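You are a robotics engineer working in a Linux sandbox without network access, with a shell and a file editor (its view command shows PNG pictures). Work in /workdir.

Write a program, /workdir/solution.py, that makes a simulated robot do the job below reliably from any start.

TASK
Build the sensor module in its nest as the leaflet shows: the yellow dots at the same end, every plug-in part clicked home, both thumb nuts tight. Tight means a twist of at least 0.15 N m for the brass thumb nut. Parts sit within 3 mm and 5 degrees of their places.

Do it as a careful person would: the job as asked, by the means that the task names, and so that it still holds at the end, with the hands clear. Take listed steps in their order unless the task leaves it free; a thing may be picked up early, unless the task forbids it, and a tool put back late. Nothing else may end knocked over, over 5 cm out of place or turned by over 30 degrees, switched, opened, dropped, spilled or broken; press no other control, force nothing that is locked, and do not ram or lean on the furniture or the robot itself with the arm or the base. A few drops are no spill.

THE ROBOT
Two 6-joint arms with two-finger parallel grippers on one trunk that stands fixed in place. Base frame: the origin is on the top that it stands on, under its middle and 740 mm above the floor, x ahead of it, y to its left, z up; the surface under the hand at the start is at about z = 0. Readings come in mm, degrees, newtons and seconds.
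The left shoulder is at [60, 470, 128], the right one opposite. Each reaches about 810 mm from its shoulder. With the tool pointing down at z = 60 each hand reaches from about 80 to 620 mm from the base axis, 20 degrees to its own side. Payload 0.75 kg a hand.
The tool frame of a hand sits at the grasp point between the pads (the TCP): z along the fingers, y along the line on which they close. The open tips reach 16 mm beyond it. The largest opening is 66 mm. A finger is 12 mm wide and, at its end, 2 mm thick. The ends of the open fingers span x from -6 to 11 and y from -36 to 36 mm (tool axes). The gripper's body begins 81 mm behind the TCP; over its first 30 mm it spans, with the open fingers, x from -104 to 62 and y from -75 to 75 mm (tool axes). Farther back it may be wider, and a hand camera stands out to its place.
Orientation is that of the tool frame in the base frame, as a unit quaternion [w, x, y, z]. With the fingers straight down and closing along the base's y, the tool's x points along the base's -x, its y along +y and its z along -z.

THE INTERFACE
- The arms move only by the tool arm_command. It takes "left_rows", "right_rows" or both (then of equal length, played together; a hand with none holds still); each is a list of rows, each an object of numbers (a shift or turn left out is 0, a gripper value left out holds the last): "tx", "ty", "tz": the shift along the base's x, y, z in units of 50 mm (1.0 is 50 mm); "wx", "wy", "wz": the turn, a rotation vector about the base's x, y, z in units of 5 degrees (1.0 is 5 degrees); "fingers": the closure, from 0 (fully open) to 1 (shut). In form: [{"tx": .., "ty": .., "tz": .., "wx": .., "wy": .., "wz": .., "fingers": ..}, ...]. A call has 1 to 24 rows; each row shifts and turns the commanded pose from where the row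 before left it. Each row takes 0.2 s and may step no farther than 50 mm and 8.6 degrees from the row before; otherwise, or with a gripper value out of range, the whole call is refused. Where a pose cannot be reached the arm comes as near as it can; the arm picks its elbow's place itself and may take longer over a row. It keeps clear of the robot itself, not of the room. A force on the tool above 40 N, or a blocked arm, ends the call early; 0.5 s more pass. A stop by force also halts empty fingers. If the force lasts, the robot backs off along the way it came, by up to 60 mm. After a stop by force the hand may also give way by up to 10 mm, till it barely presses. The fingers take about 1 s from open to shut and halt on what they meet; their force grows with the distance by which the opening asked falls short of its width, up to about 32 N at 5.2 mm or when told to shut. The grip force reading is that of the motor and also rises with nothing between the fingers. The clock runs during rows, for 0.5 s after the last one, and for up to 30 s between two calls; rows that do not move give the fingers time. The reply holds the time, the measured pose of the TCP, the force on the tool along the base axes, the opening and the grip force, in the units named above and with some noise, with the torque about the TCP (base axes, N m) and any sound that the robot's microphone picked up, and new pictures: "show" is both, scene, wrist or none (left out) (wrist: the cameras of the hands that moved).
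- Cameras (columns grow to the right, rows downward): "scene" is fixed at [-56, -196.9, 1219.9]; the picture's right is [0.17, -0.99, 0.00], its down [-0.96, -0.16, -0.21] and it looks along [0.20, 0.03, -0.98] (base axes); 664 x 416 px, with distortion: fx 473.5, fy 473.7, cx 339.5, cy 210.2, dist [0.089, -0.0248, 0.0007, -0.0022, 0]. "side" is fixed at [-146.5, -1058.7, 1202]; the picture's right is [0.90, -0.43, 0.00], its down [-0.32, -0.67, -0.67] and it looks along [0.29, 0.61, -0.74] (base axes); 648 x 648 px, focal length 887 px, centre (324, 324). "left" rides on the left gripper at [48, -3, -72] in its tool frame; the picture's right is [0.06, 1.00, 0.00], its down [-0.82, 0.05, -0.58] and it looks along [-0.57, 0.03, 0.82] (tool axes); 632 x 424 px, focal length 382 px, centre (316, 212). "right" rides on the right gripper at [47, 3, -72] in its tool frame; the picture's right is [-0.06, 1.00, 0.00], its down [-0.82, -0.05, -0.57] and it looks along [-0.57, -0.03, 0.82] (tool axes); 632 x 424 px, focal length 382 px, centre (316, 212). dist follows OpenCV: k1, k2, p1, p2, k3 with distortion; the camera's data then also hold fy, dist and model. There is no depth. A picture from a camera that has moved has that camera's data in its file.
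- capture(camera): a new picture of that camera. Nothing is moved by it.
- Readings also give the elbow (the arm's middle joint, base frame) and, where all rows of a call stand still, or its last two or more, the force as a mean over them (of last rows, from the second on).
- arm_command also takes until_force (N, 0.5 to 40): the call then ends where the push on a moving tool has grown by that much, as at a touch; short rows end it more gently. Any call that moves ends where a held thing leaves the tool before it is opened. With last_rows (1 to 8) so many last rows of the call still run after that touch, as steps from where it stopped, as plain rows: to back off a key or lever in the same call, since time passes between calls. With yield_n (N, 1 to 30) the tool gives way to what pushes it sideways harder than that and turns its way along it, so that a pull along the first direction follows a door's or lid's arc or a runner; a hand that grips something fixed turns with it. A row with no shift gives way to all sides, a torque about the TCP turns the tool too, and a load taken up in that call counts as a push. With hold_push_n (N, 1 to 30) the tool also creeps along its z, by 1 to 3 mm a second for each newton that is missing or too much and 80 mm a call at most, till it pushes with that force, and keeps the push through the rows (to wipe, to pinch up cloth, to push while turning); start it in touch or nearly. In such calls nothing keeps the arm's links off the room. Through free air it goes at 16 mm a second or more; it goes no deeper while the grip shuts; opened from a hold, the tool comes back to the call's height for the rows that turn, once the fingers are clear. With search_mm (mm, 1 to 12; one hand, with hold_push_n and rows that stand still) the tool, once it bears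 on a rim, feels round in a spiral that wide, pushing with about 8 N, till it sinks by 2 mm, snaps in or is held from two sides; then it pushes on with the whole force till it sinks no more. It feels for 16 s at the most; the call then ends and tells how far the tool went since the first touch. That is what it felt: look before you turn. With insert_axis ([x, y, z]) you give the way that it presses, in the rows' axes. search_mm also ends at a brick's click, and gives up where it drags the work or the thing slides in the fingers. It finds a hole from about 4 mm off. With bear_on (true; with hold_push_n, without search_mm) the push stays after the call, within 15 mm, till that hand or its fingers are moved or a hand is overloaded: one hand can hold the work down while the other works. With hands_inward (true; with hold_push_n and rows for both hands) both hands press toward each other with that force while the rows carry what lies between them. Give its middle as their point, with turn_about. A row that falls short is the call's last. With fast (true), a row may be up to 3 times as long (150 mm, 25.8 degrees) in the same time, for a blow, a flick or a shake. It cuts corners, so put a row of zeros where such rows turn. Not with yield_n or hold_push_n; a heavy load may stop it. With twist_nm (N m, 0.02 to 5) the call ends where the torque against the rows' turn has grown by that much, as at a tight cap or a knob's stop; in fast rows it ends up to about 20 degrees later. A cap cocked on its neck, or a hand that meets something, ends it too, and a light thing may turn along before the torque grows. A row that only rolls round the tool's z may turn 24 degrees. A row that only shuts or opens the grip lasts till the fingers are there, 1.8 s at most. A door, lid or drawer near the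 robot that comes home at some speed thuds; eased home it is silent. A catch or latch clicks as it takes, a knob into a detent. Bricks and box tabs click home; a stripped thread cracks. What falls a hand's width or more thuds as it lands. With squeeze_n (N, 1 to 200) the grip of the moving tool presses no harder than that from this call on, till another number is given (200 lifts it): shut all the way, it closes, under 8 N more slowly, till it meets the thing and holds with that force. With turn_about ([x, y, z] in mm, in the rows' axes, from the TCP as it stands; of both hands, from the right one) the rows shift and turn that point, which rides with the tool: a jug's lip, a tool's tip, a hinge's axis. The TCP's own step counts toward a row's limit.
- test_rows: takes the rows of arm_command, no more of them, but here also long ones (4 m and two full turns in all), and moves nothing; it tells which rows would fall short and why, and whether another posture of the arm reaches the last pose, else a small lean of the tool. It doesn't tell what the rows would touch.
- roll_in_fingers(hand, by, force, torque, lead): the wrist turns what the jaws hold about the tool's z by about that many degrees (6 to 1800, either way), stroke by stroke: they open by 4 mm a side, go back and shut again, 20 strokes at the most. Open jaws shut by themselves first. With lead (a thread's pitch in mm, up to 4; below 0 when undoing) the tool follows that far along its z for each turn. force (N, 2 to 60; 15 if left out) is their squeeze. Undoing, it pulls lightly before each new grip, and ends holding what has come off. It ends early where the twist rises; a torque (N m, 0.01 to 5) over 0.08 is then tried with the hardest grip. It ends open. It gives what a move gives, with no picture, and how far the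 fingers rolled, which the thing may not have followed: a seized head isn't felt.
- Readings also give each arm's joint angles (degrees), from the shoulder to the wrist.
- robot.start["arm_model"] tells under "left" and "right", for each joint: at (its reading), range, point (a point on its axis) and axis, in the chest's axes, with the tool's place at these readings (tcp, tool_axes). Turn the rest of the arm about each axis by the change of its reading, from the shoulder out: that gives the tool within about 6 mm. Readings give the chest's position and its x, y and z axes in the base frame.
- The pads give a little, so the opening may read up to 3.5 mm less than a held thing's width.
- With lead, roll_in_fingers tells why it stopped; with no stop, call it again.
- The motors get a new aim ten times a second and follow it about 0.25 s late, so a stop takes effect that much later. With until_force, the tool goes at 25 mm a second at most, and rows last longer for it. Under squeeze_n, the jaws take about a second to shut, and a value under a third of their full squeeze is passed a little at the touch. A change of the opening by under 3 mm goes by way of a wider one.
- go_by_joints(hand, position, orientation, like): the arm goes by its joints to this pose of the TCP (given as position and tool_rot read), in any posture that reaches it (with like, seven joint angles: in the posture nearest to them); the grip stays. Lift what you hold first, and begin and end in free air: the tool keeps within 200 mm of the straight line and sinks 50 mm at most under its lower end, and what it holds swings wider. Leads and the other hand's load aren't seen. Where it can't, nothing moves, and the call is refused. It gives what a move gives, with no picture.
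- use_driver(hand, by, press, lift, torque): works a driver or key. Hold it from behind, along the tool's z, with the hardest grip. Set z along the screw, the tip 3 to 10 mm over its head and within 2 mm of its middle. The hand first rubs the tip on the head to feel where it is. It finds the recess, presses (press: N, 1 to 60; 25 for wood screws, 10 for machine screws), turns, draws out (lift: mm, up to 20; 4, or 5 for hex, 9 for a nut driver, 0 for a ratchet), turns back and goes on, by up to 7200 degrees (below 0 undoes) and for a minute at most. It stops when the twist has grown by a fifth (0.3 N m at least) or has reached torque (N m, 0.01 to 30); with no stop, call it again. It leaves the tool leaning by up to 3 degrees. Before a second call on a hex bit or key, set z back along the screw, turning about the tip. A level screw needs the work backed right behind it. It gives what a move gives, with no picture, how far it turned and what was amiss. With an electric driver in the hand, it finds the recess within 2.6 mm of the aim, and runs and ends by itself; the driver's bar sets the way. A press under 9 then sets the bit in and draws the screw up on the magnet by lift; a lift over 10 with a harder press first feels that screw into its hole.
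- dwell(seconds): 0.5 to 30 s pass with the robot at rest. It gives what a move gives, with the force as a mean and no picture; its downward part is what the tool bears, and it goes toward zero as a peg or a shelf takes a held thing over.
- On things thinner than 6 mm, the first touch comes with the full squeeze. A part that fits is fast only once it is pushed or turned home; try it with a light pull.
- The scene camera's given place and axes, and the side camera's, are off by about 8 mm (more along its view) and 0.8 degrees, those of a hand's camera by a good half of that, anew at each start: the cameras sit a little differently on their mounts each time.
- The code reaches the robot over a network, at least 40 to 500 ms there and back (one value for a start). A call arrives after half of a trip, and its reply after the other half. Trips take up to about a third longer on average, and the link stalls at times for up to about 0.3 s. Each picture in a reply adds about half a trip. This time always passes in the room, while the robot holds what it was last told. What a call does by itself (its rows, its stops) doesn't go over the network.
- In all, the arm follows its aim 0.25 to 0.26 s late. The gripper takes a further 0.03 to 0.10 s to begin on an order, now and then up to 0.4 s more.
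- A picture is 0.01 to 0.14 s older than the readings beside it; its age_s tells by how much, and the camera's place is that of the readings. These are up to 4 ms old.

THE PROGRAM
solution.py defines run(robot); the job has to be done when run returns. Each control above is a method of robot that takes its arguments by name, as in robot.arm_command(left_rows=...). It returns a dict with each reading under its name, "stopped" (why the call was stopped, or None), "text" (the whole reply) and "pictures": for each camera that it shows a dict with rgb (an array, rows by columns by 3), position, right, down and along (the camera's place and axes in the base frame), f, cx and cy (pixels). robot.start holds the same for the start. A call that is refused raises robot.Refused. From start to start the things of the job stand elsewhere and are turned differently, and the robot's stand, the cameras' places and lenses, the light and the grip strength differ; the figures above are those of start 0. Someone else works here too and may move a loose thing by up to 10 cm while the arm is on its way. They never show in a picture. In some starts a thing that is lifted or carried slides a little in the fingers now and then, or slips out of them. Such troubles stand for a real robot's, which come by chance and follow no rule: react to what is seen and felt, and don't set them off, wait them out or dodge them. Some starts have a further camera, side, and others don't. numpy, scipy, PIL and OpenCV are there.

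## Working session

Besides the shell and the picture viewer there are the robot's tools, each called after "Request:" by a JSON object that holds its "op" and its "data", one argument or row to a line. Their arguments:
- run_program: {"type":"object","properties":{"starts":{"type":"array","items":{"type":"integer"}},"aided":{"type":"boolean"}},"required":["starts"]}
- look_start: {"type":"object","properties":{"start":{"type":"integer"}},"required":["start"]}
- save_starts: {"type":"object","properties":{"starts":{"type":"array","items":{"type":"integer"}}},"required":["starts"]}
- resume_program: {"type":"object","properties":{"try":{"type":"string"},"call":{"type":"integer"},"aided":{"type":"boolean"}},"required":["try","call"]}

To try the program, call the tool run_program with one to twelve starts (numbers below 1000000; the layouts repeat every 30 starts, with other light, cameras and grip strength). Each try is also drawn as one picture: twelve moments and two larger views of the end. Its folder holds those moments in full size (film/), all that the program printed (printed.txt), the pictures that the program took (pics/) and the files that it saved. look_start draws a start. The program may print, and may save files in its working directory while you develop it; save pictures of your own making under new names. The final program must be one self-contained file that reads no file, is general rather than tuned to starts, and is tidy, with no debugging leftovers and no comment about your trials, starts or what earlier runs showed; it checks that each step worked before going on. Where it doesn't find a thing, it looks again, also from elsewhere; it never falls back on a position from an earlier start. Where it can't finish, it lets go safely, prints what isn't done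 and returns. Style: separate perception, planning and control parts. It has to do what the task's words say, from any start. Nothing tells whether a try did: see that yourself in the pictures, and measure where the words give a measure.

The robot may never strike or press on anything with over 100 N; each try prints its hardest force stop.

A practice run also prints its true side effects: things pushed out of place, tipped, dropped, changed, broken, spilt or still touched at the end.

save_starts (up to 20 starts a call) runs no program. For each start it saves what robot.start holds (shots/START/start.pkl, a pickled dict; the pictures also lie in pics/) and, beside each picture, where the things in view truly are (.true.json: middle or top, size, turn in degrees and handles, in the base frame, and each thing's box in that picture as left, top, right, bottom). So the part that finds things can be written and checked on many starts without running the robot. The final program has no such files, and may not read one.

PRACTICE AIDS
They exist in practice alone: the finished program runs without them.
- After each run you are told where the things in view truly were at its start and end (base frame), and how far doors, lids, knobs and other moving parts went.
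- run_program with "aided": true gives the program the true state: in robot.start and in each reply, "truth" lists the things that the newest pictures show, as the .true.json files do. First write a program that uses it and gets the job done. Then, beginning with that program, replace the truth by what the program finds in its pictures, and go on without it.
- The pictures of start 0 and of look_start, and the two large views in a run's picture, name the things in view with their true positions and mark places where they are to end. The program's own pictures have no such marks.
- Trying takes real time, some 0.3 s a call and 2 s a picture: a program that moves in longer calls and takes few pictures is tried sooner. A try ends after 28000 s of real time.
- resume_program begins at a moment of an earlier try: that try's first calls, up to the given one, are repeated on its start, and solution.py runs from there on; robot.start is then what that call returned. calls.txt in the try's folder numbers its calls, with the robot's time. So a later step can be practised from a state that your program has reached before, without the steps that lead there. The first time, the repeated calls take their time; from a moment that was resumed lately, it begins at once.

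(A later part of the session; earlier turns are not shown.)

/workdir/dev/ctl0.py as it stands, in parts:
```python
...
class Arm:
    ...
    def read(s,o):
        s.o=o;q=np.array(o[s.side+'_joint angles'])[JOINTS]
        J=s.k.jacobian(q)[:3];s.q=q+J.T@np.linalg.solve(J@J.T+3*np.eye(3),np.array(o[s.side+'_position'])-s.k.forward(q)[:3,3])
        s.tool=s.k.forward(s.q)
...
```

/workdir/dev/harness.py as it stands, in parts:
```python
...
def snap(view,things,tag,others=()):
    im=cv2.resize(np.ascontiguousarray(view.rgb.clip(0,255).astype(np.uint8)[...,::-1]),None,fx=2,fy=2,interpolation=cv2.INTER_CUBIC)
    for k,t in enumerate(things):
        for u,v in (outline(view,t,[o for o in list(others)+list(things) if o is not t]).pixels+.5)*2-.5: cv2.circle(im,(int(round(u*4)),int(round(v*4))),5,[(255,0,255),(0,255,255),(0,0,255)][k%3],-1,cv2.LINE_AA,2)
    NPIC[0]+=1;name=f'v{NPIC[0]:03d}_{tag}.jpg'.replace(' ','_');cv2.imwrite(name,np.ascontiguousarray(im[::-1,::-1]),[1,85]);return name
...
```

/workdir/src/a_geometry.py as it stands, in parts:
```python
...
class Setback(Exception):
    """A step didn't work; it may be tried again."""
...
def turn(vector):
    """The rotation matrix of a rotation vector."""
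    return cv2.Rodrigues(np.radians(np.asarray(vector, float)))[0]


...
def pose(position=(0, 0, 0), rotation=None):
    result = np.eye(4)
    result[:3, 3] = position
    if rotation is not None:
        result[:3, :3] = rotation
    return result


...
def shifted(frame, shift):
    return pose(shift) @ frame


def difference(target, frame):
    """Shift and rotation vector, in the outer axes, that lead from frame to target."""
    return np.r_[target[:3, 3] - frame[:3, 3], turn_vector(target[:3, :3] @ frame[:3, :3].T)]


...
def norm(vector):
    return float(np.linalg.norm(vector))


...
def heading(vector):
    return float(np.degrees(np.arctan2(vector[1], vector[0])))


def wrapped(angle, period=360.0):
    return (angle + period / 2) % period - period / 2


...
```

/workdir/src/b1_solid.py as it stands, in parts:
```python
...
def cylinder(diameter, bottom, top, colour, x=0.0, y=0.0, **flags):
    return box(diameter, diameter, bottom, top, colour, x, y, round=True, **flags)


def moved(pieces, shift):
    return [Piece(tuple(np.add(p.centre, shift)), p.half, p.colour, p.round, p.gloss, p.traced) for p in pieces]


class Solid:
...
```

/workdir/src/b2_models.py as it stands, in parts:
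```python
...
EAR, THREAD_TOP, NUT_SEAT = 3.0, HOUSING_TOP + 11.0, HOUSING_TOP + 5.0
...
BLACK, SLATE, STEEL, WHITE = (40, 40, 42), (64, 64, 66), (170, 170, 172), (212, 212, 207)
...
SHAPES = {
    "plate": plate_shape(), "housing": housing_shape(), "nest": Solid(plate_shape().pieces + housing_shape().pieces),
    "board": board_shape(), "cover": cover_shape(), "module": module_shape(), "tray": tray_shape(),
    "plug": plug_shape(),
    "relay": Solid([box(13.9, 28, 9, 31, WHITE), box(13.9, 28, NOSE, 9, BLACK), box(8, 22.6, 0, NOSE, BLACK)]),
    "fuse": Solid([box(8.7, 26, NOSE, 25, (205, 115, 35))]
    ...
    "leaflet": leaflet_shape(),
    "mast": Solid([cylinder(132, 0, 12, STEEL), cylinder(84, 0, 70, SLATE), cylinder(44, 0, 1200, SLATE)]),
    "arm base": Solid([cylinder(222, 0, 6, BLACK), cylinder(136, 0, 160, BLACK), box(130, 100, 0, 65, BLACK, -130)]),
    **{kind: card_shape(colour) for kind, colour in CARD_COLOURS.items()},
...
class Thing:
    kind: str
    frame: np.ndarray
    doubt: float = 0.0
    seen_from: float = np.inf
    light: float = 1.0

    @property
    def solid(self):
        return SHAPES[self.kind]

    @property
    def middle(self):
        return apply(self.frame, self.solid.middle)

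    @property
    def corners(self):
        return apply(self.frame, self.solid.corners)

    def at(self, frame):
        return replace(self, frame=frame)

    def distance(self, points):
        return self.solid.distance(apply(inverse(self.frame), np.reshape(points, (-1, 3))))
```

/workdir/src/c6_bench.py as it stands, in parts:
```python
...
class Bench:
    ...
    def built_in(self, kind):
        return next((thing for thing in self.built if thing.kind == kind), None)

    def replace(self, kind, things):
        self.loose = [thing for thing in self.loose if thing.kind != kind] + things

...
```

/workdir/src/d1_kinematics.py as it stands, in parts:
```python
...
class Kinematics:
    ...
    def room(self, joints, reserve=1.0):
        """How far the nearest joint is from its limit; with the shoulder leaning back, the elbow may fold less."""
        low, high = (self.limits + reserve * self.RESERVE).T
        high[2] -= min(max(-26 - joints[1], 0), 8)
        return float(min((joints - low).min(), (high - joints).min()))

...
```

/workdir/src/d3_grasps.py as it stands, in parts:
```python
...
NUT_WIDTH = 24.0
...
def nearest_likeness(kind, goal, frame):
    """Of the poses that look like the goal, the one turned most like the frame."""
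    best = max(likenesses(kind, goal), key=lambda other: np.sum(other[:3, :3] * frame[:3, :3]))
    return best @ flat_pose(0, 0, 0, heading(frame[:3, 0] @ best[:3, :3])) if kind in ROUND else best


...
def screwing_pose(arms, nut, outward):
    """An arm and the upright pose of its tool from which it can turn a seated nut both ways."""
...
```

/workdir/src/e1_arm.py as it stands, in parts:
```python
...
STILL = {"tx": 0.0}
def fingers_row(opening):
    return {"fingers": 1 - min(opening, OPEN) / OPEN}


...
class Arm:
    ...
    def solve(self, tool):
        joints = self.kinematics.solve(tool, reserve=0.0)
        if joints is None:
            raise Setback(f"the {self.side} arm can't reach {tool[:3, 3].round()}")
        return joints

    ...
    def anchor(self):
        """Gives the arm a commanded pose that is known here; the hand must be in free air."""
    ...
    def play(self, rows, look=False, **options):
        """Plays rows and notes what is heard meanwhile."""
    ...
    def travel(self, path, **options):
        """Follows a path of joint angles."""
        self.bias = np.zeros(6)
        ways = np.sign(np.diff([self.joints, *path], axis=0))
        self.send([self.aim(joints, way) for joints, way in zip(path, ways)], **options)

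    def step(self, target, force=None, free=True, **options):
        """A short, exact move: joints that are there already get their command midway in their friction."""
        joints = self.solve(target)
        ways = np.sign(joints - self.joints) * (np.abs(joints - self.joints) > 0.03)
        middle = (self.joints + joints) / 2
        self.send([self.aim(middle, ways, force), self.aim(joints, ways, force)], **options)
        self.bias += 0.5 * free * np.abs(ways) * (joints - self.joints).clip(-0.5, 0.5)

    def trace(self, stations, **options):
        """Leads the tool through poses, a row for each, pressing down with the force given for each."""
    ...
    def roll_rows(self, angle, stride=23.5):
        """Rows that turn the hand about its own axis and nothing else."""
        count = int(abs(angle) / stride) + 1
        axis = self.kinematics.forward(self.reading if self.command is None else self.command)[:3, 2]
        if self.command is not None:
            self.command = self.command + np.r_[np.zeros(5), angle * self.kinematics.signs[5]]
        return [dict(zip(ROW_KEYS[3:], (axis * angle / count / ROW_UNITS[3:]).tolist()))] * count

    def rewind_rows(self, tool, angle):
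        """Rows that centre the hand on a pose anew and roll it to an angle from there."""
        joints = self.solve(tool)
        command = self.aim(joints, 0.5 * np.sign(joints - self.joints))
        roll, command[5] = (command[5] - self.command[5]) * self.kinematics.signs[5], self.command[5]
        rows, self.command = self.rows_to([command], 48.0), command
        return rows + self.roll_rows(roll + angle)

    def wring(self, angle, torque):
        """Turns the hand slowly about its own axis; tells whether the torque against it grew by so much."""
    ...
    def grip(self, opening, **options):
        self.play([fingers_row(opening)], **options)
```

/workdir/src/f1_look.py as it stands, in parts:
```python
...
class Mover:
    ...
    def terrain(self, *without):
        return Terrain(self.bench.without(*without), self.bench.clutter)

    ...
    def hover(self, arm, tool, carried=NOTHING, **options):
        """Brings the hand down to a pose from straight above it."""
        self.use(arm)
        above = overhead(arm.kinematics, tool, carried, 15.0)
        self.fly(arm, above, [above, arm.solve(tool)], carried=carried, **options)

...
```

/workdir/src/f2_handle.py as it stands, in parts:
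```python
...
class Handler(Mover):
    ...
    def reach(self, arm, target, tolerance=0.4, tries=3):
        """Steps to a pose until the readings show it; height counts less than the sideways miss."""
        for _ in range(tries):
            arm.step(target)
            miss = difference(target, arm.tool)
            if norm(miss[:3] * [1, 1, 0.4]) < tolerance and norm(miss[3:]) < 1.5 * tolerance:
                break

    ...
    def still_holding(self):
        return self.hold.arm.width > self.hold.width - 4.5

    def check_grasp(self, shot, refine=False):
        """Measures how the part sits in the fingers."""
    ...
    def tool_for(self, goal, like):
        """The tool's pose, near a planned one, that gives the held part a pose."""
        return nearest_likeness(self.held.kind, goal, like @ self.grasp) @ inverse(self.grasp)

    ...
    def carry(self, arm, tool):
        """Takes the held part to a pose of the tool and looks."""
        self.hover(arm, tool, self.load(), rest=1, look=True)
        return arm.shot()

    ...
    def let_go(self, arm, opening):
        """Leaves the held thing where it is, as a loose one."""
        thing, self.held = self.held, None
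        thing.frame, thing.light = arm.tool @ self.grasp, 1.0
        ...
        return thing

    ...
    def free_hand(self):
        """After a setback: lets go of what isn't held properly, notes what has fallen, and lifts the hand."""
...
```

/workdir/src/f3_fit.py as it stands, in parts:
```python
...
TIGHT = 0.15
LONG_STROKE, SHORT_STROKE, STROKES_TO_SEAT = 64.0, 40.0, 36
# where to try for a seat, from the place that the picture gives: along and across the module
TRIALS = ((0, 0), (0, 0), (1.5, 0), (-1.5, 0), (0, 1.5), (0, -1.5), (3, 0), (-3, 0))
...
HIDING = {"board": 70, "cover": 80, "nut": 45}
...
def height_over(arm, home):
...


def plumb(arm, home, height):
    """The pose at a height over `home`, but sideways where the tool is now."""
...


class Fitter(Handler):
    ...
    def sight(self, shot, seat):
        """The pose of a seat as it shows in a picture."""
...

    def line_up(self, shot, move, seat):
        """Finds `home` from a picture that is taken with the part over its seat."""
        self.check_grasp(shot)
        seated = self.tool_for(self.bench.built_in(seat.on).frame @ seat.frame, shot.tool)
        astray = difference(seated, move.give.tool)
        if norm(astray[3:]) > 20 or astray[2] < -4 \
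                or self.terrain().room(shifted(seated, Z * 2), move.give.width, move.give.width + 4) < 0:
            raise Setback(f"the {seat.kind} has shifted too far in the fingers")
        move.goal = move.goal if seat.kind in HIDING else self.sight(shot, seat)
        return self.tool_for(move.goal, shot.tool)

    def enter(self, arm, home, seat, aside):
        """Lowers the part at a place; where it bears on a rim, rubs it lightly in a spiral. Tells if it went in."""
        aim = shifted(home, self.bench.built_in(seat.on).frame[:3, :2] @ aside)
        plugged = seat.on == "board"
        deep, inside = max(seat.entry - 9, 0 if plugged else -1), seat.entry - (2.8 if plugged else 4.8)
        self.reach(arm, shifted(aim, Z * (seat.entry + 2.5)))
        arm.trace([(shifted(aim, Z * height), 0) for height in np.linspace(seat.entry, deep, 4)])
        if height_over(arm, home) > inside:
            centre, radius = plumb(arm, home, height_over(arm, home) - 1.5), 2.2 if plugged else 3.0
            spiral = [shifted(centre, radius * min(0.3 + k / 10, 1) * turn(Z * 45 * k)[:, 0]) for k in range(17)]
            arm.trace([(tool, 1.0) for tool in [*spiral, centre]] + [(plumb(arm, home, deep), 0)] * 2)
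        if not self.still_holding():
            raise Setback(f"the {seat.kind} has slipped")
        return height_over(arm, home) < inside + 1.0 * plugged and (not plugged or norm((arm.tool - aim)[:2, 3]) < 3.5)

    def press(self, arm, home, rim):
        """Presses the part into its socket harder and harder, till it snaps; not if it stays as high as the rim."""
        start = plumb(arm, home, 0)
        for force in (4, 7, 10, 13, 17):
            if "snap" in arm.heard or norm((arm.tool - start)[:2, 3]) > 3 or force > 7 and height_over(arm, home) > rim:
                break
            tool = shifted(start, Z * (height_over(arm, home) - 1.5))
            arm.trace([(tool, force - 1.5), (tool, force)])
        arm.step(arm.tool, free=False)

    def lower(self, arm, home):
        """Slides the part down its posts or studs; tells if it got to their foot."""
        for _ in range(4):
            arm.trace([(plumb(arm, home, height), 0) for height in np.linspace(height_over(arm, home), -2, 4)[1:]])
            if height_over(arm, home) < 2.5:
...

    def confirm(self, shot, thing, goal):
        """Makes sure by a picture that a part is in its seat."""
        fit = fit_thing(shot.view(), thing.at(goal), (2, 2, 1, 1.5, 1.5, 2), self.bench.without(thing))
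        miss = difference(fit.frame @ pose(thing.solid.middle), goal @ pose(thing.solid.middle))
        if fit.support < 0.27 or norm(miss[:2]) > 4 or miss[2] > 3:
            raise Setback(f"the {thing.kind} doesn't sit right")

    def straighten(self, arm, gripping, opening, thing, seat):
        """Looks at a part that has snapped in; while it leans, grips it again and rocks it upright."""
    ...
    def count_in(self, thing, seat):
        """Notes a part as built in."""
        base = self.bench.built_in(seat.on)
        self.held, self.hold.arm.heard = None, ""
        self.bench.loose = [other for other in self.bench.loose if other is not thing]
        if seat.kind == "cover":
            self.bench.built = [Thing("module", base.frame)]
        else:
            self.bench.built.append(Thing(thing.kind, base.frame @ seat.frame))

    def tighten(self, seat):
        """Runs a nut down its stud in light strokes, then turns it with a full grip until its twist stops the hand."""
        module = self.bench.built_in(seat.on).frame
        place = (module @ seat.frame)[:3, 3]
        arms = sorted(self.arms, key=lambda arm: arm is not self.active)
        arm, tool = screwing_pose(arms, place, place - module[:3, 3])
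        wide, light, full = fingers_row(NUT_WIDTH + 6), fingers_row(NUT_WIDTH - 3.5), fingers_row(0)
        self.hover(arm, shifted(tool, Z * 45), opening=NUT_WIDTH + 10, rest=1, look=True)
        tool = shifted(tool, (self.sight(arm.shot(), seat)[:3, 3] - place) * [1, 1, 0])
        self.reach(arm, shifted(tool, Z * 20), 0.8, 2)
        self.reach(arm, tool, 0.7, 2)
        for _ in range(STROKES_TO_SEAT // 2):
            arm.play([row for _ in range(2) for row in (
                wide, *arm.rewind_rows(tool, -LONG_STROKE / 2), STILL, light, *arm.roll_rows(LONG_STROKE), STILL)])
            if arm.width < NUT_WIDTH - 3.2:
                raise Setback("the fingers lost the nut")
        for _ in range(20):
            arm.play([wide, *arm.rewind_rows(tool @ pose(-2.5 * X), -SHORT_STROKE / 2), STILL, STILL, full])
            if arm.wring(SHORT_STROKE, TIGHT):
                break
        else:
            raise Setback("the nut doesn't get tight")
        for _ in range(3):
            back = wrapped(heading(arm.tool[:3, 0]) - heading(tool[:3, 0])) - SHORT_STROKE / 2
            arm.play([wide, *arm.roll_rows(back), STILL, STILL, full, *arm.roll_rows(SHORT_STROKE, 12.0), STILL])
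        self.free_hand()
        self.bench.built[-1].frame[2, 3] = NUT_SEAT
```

View /tmp/m.png

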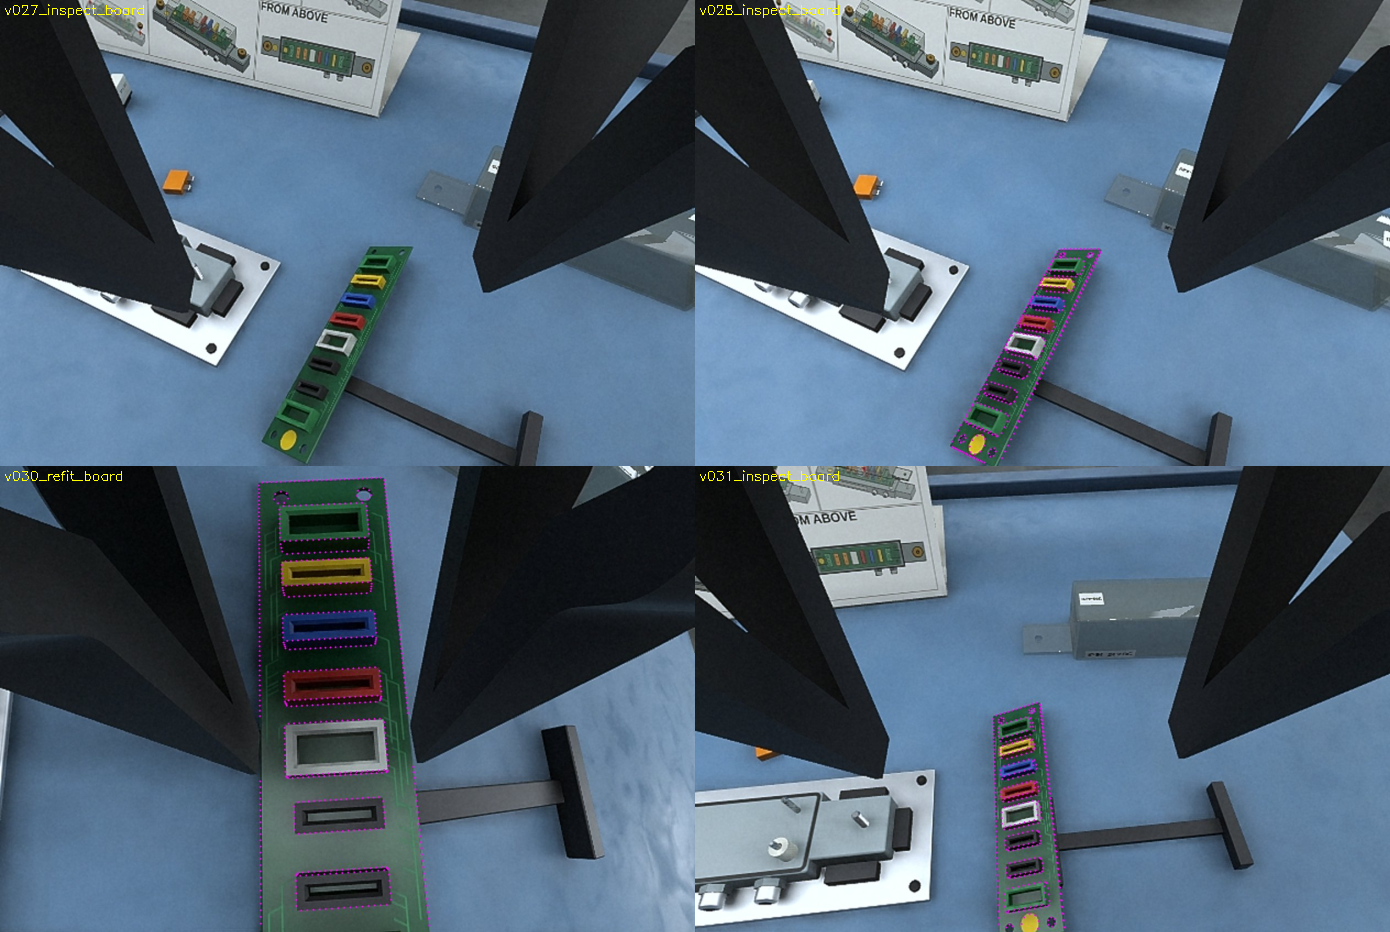

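```bash
cd /workdir && python3 - <<'P'
def sub(f,a,b,n=1):
    s=open(f).read(); assert s.count(a)>=1,(f,a); open(f,'w').write(s.replace(a,b,n))
f='src/b2_models.py'
sub(f,'''    "mast": Solid([cylinder(132, 0, 12, STEEL), cylinder(84, 0, 70, SLATE), cylinder(44, 0, 1200, SLATE)]),
''','''    "mast": Solid([cylinder(102, 0, 45, (150, 152, 155))] + [cylinder(size, 0, top, BLACK, traced=False)
                                                            for size, top in ((90, 60), (70, 100), (44, 1200))]),
''')
sub(f,'''    light: float = 1.0

    @property
    def solid(self):
        return SHAPES[self.kind]
''','''    light: float = 1.0
    solid: Solid = None

    def __post_init__(self):
        self.solid = self.solid or SHAPES[self.kind]
''')
f='src/f3_fit.py'
sub(f,'''            self.bench.built = [Thing("module", base.frame)]
''','''            self.bench.built = [Thing("module", base.frame)]
        elif seat.on == "board":
            base.solid = Solid(base.solid.pieces + moved(thing.solid.pieces, seat.frame[:3, 3]))
''')
sub(f,'fit.support < 0.27 or norm(miss','fit.support < 0.2 or norm(miss')
s=open(f).read()
a=s.index('    def line_up(');b=s.index('    def confirm(')
s=s[:a]+'''    def line_up(self, shot, move, seat):
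        """Finds `home` from a picture of the part in the fingers."""
        self.check_grasp(shot)
        seated = self.tool_for(self.bench.built_in(seat.on).frame @ seat.frame, shot.tool)
        astray = difference(seated, move.give.tool)
        if norm(astray[3:]) > 20 or astray[2] < -4 \\
                or self.terrain().room(shifted(seated, Z * 2), move.give.width, move.give.width + 4) < 0:
            raise Setback(f"the {seat.kind} has shifted too far in the fingers")
        return self.tool_for(move.goal, shot.tool)

    def enter(self, arm, home, seat, aside):
        """Lowers the part at a place; where it bears on a rim, rubs it lightly in a spiral. Tells if it went in."""
        aim = shifted(home, self.bench.built_in(seat.on).frame[:3, :2] @ aside)
        plugged = seat.on == "board"
        deep, inside = max(seat.entry - 9, 0 if plugged else -1), seat.entry - (2.8 if plugged else 4.8)
        self.reach(arm, shifted(aim, Z * np.clip(height_over(arm, home), seat.entry + 1, seat.entry + 2.5)))
        arm.trace([(shifted(aim, Z * height), 0) for height in np.linspace(seat.entry, deep, 4)])
        if height_over(arm, home) > inside:
            centre, radius = plumb(arm, home, height_over(arm, home) - 1.5), 2.2 if plugged else 3.0
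            spiral = [shifted(centre, radius * min(0.3 + k / 10, 1) * turn(Z * 45 * k)[:, 0]) for k in range(17)]
            arm.trace([(tool, 1.0) for tool in [*spiral, centre]] + [(plumb(arm, home, deep), 0)] * 2)
        if not self.still_holding():
            raise Setback(f"the {seat.kind} has slipped")
        return height_over(arm, home) < inside

    def press(self, arm, home):
        """Presses the part into its socket harder and harder, till it snaps; not hard if it stays as high as the rim."""
        start = plumb(arm, home, 0)
        for force in (4, 7, 10, 13, 17):
            if "snap" in arm.heard or norm((arm.tool - start)[:2, 3]) > 3 or force > 10 and height_over(arm, home) > 4.4:
                break
            tool = shifted(start, Z * (height_over(arm, home) - 1.5))
            arm.trace([(tool, force - 1.5), (tool, force)])
        arm.step(arm.tool, free=False)
        return "snap" in arm.heard

    def lower(self, arm, home):
        """Slides the part down its posts or studs; tells if it got to their foot."""
        for _ in range(4):
            arm.trace([(plumb(arm, home, height), 0) for height in np.linspace(height_over(arm, home), -2, 4)[1:]])
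            if height_over(arm, home) < 2.5:
                break
        return height_over(arm, home) < 3.6

    def push_home(self, arm, home, seat, aside):
        """One attempt to seat the held part; a plug-in part is home only once it is heard to snap."""
        arm.heard = ""
        entered = self.enter(arm, home, seat, aside)
        return self.press(arm, home) if seat.on == "board" else entered and self.lower(arm, home)

    def back_off(self, arm, home, seat):
        """Lifts the part for another attempt and looks; only a little if it may be stuck, lest the board come along."""
        height = height_over(arm, home)
        stuck = seat.on == "board" and height > 1
        arm.travel([arm.solve(plumb(arm, home, height + 4 if stuck else seat.entry + 12))], stride=8, rest=1, look=True)
        return arm.shot(), stuck

    def install(self, move, seat):
        """Seats the held part, lets go and makes sure that it is there."""
        arm, thing, stuck = move.give.arm, self.held, False
        shot = self.carry(arm, shifted(self.tool_for(move.goal, move.give.tool), Z * (seat.entry + 12)))
        for aside in TRIALS:
            self.check_grasp(shot)
            if seat.kind not in HIDING and not stuck:
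                move.goal = self.sight(shot, seat)
            home = self.line_up(shot, move, seat)
            if self.push_home(arm, home, seat, aside):
                break
            shot, stuck = self.back_off(arm, home, seat)
        else:
            raise Setback(f"the {seat.kind} doesn't go in")
        gripping = arm.tool
        self.let_go(arm, move.give.opening)
        if seat.on == "board":
            self.straighten(arm, gripping, move.give.opening, thing, seat)
        else:
            self.confirm(arm.shot(), thing, nearest_likeness(thing.kind, move.goal, thing.frame))
        self.count_in(thing, seat)

'''+s[b:]
s=s.replace('''        """Finds `home` from a picture of the part in the fingers."""
        self.check_grasp(shot)
''','''        """Finds `home`, if the part still sits so in the fingers that it can be put in."""
''')
a=s.index('    def tighten(')
s=s[:a]+'''    def tighten(self, seat):
        """Runs a nut down its stud in light strokes, then turns it with a full grip until its twist stops the hand."""
        module = self.bench.built_in(seat.on).frame
        place = (module @ seat.frame)[:3, 3]
        arms = sorted(self.arms, key=lambda arm: arm is not self.active)
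        arm, tool = screwing_pose(arms, place, place - module[:3, 3])
        self.hover(arm, shifted(tool, Z * 45), opening=NUT_WIDTH + 10, rest=1, look=True)
        tool = shifted(tool, (self.sight(arm.shot(), seat)[:3, 3] - place) * [1, 1, 0])
        self.reach(arm, shifted(tool, Z * 20), 0.8, 2)
        self.reach(arm, tool, 0.7, 2)
        self.run_down(arm, tool, seat)
        self.pull_up(arm, tool)
        self.free_hand()
        self.bench.built[-1].frame[2, 3] = NUT_SEAT

    def run_down(self, arm, tool, seat):
        """Makes those of the light strokes that are still to be made."""
        while seat.strokes < STROKES_TO_SEAT:
            seat.strokes += 2
            arm.play([row for _ in range(2) for row in (
                WIDE_GRIP, *arm.rewind_rows(tool, -LONG_STROKE / 2), STILL, LIGHT_GRIP, *arm.roll_rows(LONG_STROKE), STILL)])
            if arm.width < NUT_WIDTH - 3.2:
                raise Setback("the fingers lost the nut")

    def pull_up(self, arm, tool):
        """Turns the nut till it has twice stopped the hand; as a stop eases the hand back, firm strokes follow each."""
        stops = 0
        for _ in range(24):
            arm.play([WIDE_GRIP, *arm.rewind_rows(tool @ pose(-2.5 * X), -SHORT_STROKE / 2), STILL, STILL, FULL_GRIP])
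            if arm.wring(SHORT_STROKE, TIGHT):
                stops += 1
                for _ in range(1 + stops):
                    back = wrapped(heading(arm.tool[:3, 0]) - heading(tool[:3, 0])) - SHORT_STROKE / 2
                    arm.play([WIDE_GRIP, *arm.roll_rows(back), STILL, STILL, FULL_GRIP, *arm.roll_rows(SHORT_STROKE, 12.0), STILL])
                if stops == 2:
                    return
                arm.grip(NUT_WIDTH + 6)
                arm.anchor()
        raise Setback("the nut doesn't get tight")
'''
s=s.replace('''# where to try for a seat''','''WIDE_GRIP, LIGHT_GRIP, FULL_GRIP = fingers_row(NUT_WIDTH + 6), fingers_row(NUT_WIDTH - 3.5), fingers_row(0)
# where to try for a seat''')
open(f,'w').write(s)
P
grep -n "def anchor" -A8 src/e1_arm.py | head -3; grep -v "^     miss" runs/027_start23/log.txt | sed 's/  */ /g;s/arm_co //' | tail -12 | cut -c1-250
```

```text
65:    def anchor(self):
66-        """Gives the arm a commanded pose that is known here; the hand must be in free air."""
67-        command = self.aim(self.joints, 0)
#400 t1053.7 r r22 [ 270.9 -133.9 53.8] w 22.0 F [ 3. 4. -0.] Mz 0.07 
#401 t1056.2 r r8 [ 271.5 -130.4 55.4] w 22.4 F [ -6. -11. 0.] 
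#402 t1057.5 r r7 {'twist_nm': 0.15} [ 271.6 -130.5 55.3] w 22.0 F [1. 2. 1.] stopped in row 3 (right hand): the torque grew by the amount asked; the commanded pose is now the measured one stopped in row 3 (right hand): the torque grew by the amount 
#403 t1060.8 r r10 [ 271.7 -133.9 55.7] w 22.0 F [-0. -4. 5.] 
#404 t1064.1 r r11 [ 271.8 -134.2 56.1] w 22.0 F [2. 0. 9.] 
#405 t1067.4 r r11 [ 271.8 -133.9 56.4] w 22.0 F [-0. -5. 4.] 
#406 t1068.8 r r1 [ 271.8 -131.6 56.4] w 30.0 F [ 0. -0. 3.] 
#407 t1070.5 r r5 [ 271.8 -130.6 119.7] w 30.0 F [-0. -1. -8.] 
#408 t1071.4 go_by_ r r0 [ 271. -131.8 120.5] w 30.0 F [-2. -4. -7.] 
#409 t1072.5 r r1 [ 270.6 -131.3 122. ] w 38.0 F [-2. -6. -6.] 
#410 t1076.1 r r14 [ 279.5 -581.4 298.9] w 66.0 F [-0. -0. -9.] 
DONE real1554
```

```bash
cd /workdir && wc -l src/* && cat mk.sh && cat dev/cfg.py
```

```text
   100 src/a_geometry.py
   122 src/b1_solid.py
   146 src/b2_models.py
   215 src/c1_fit.py
    99 src/c2_hand.py
   113 src/c3_layout.py
    38 src/c4_calibration.py
   144 src/c5_parts.py
    62 src/c5b_held.py
    65 src/c6_bench.py
    84 src/d1_kinematics.py
   145 src/d2_clearance.py
   228 src/d3_grasps.py
   162 src/e1_arm.py
   184 src/f1_look.py
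   123 src/f2_handle.py
   188 src/f3_fit.py
    91 src/g_job.py
  2309 total
#!/bin/bash
cd /workdir; python3 - "$@" <<'P'
import sys,glob
parts=[open(f).read().rstrip('\n') for f in sorted(glob.glob('src/*.py'))+sys.argv[1:]]
open('solution.py','w').write('\n\n\n'.join(parts)+'\n')
compile(open('solution.py').read(),'s','exec')
P
RESUME={}
STEPS=lambda s,S:s
LIMIT=7
```

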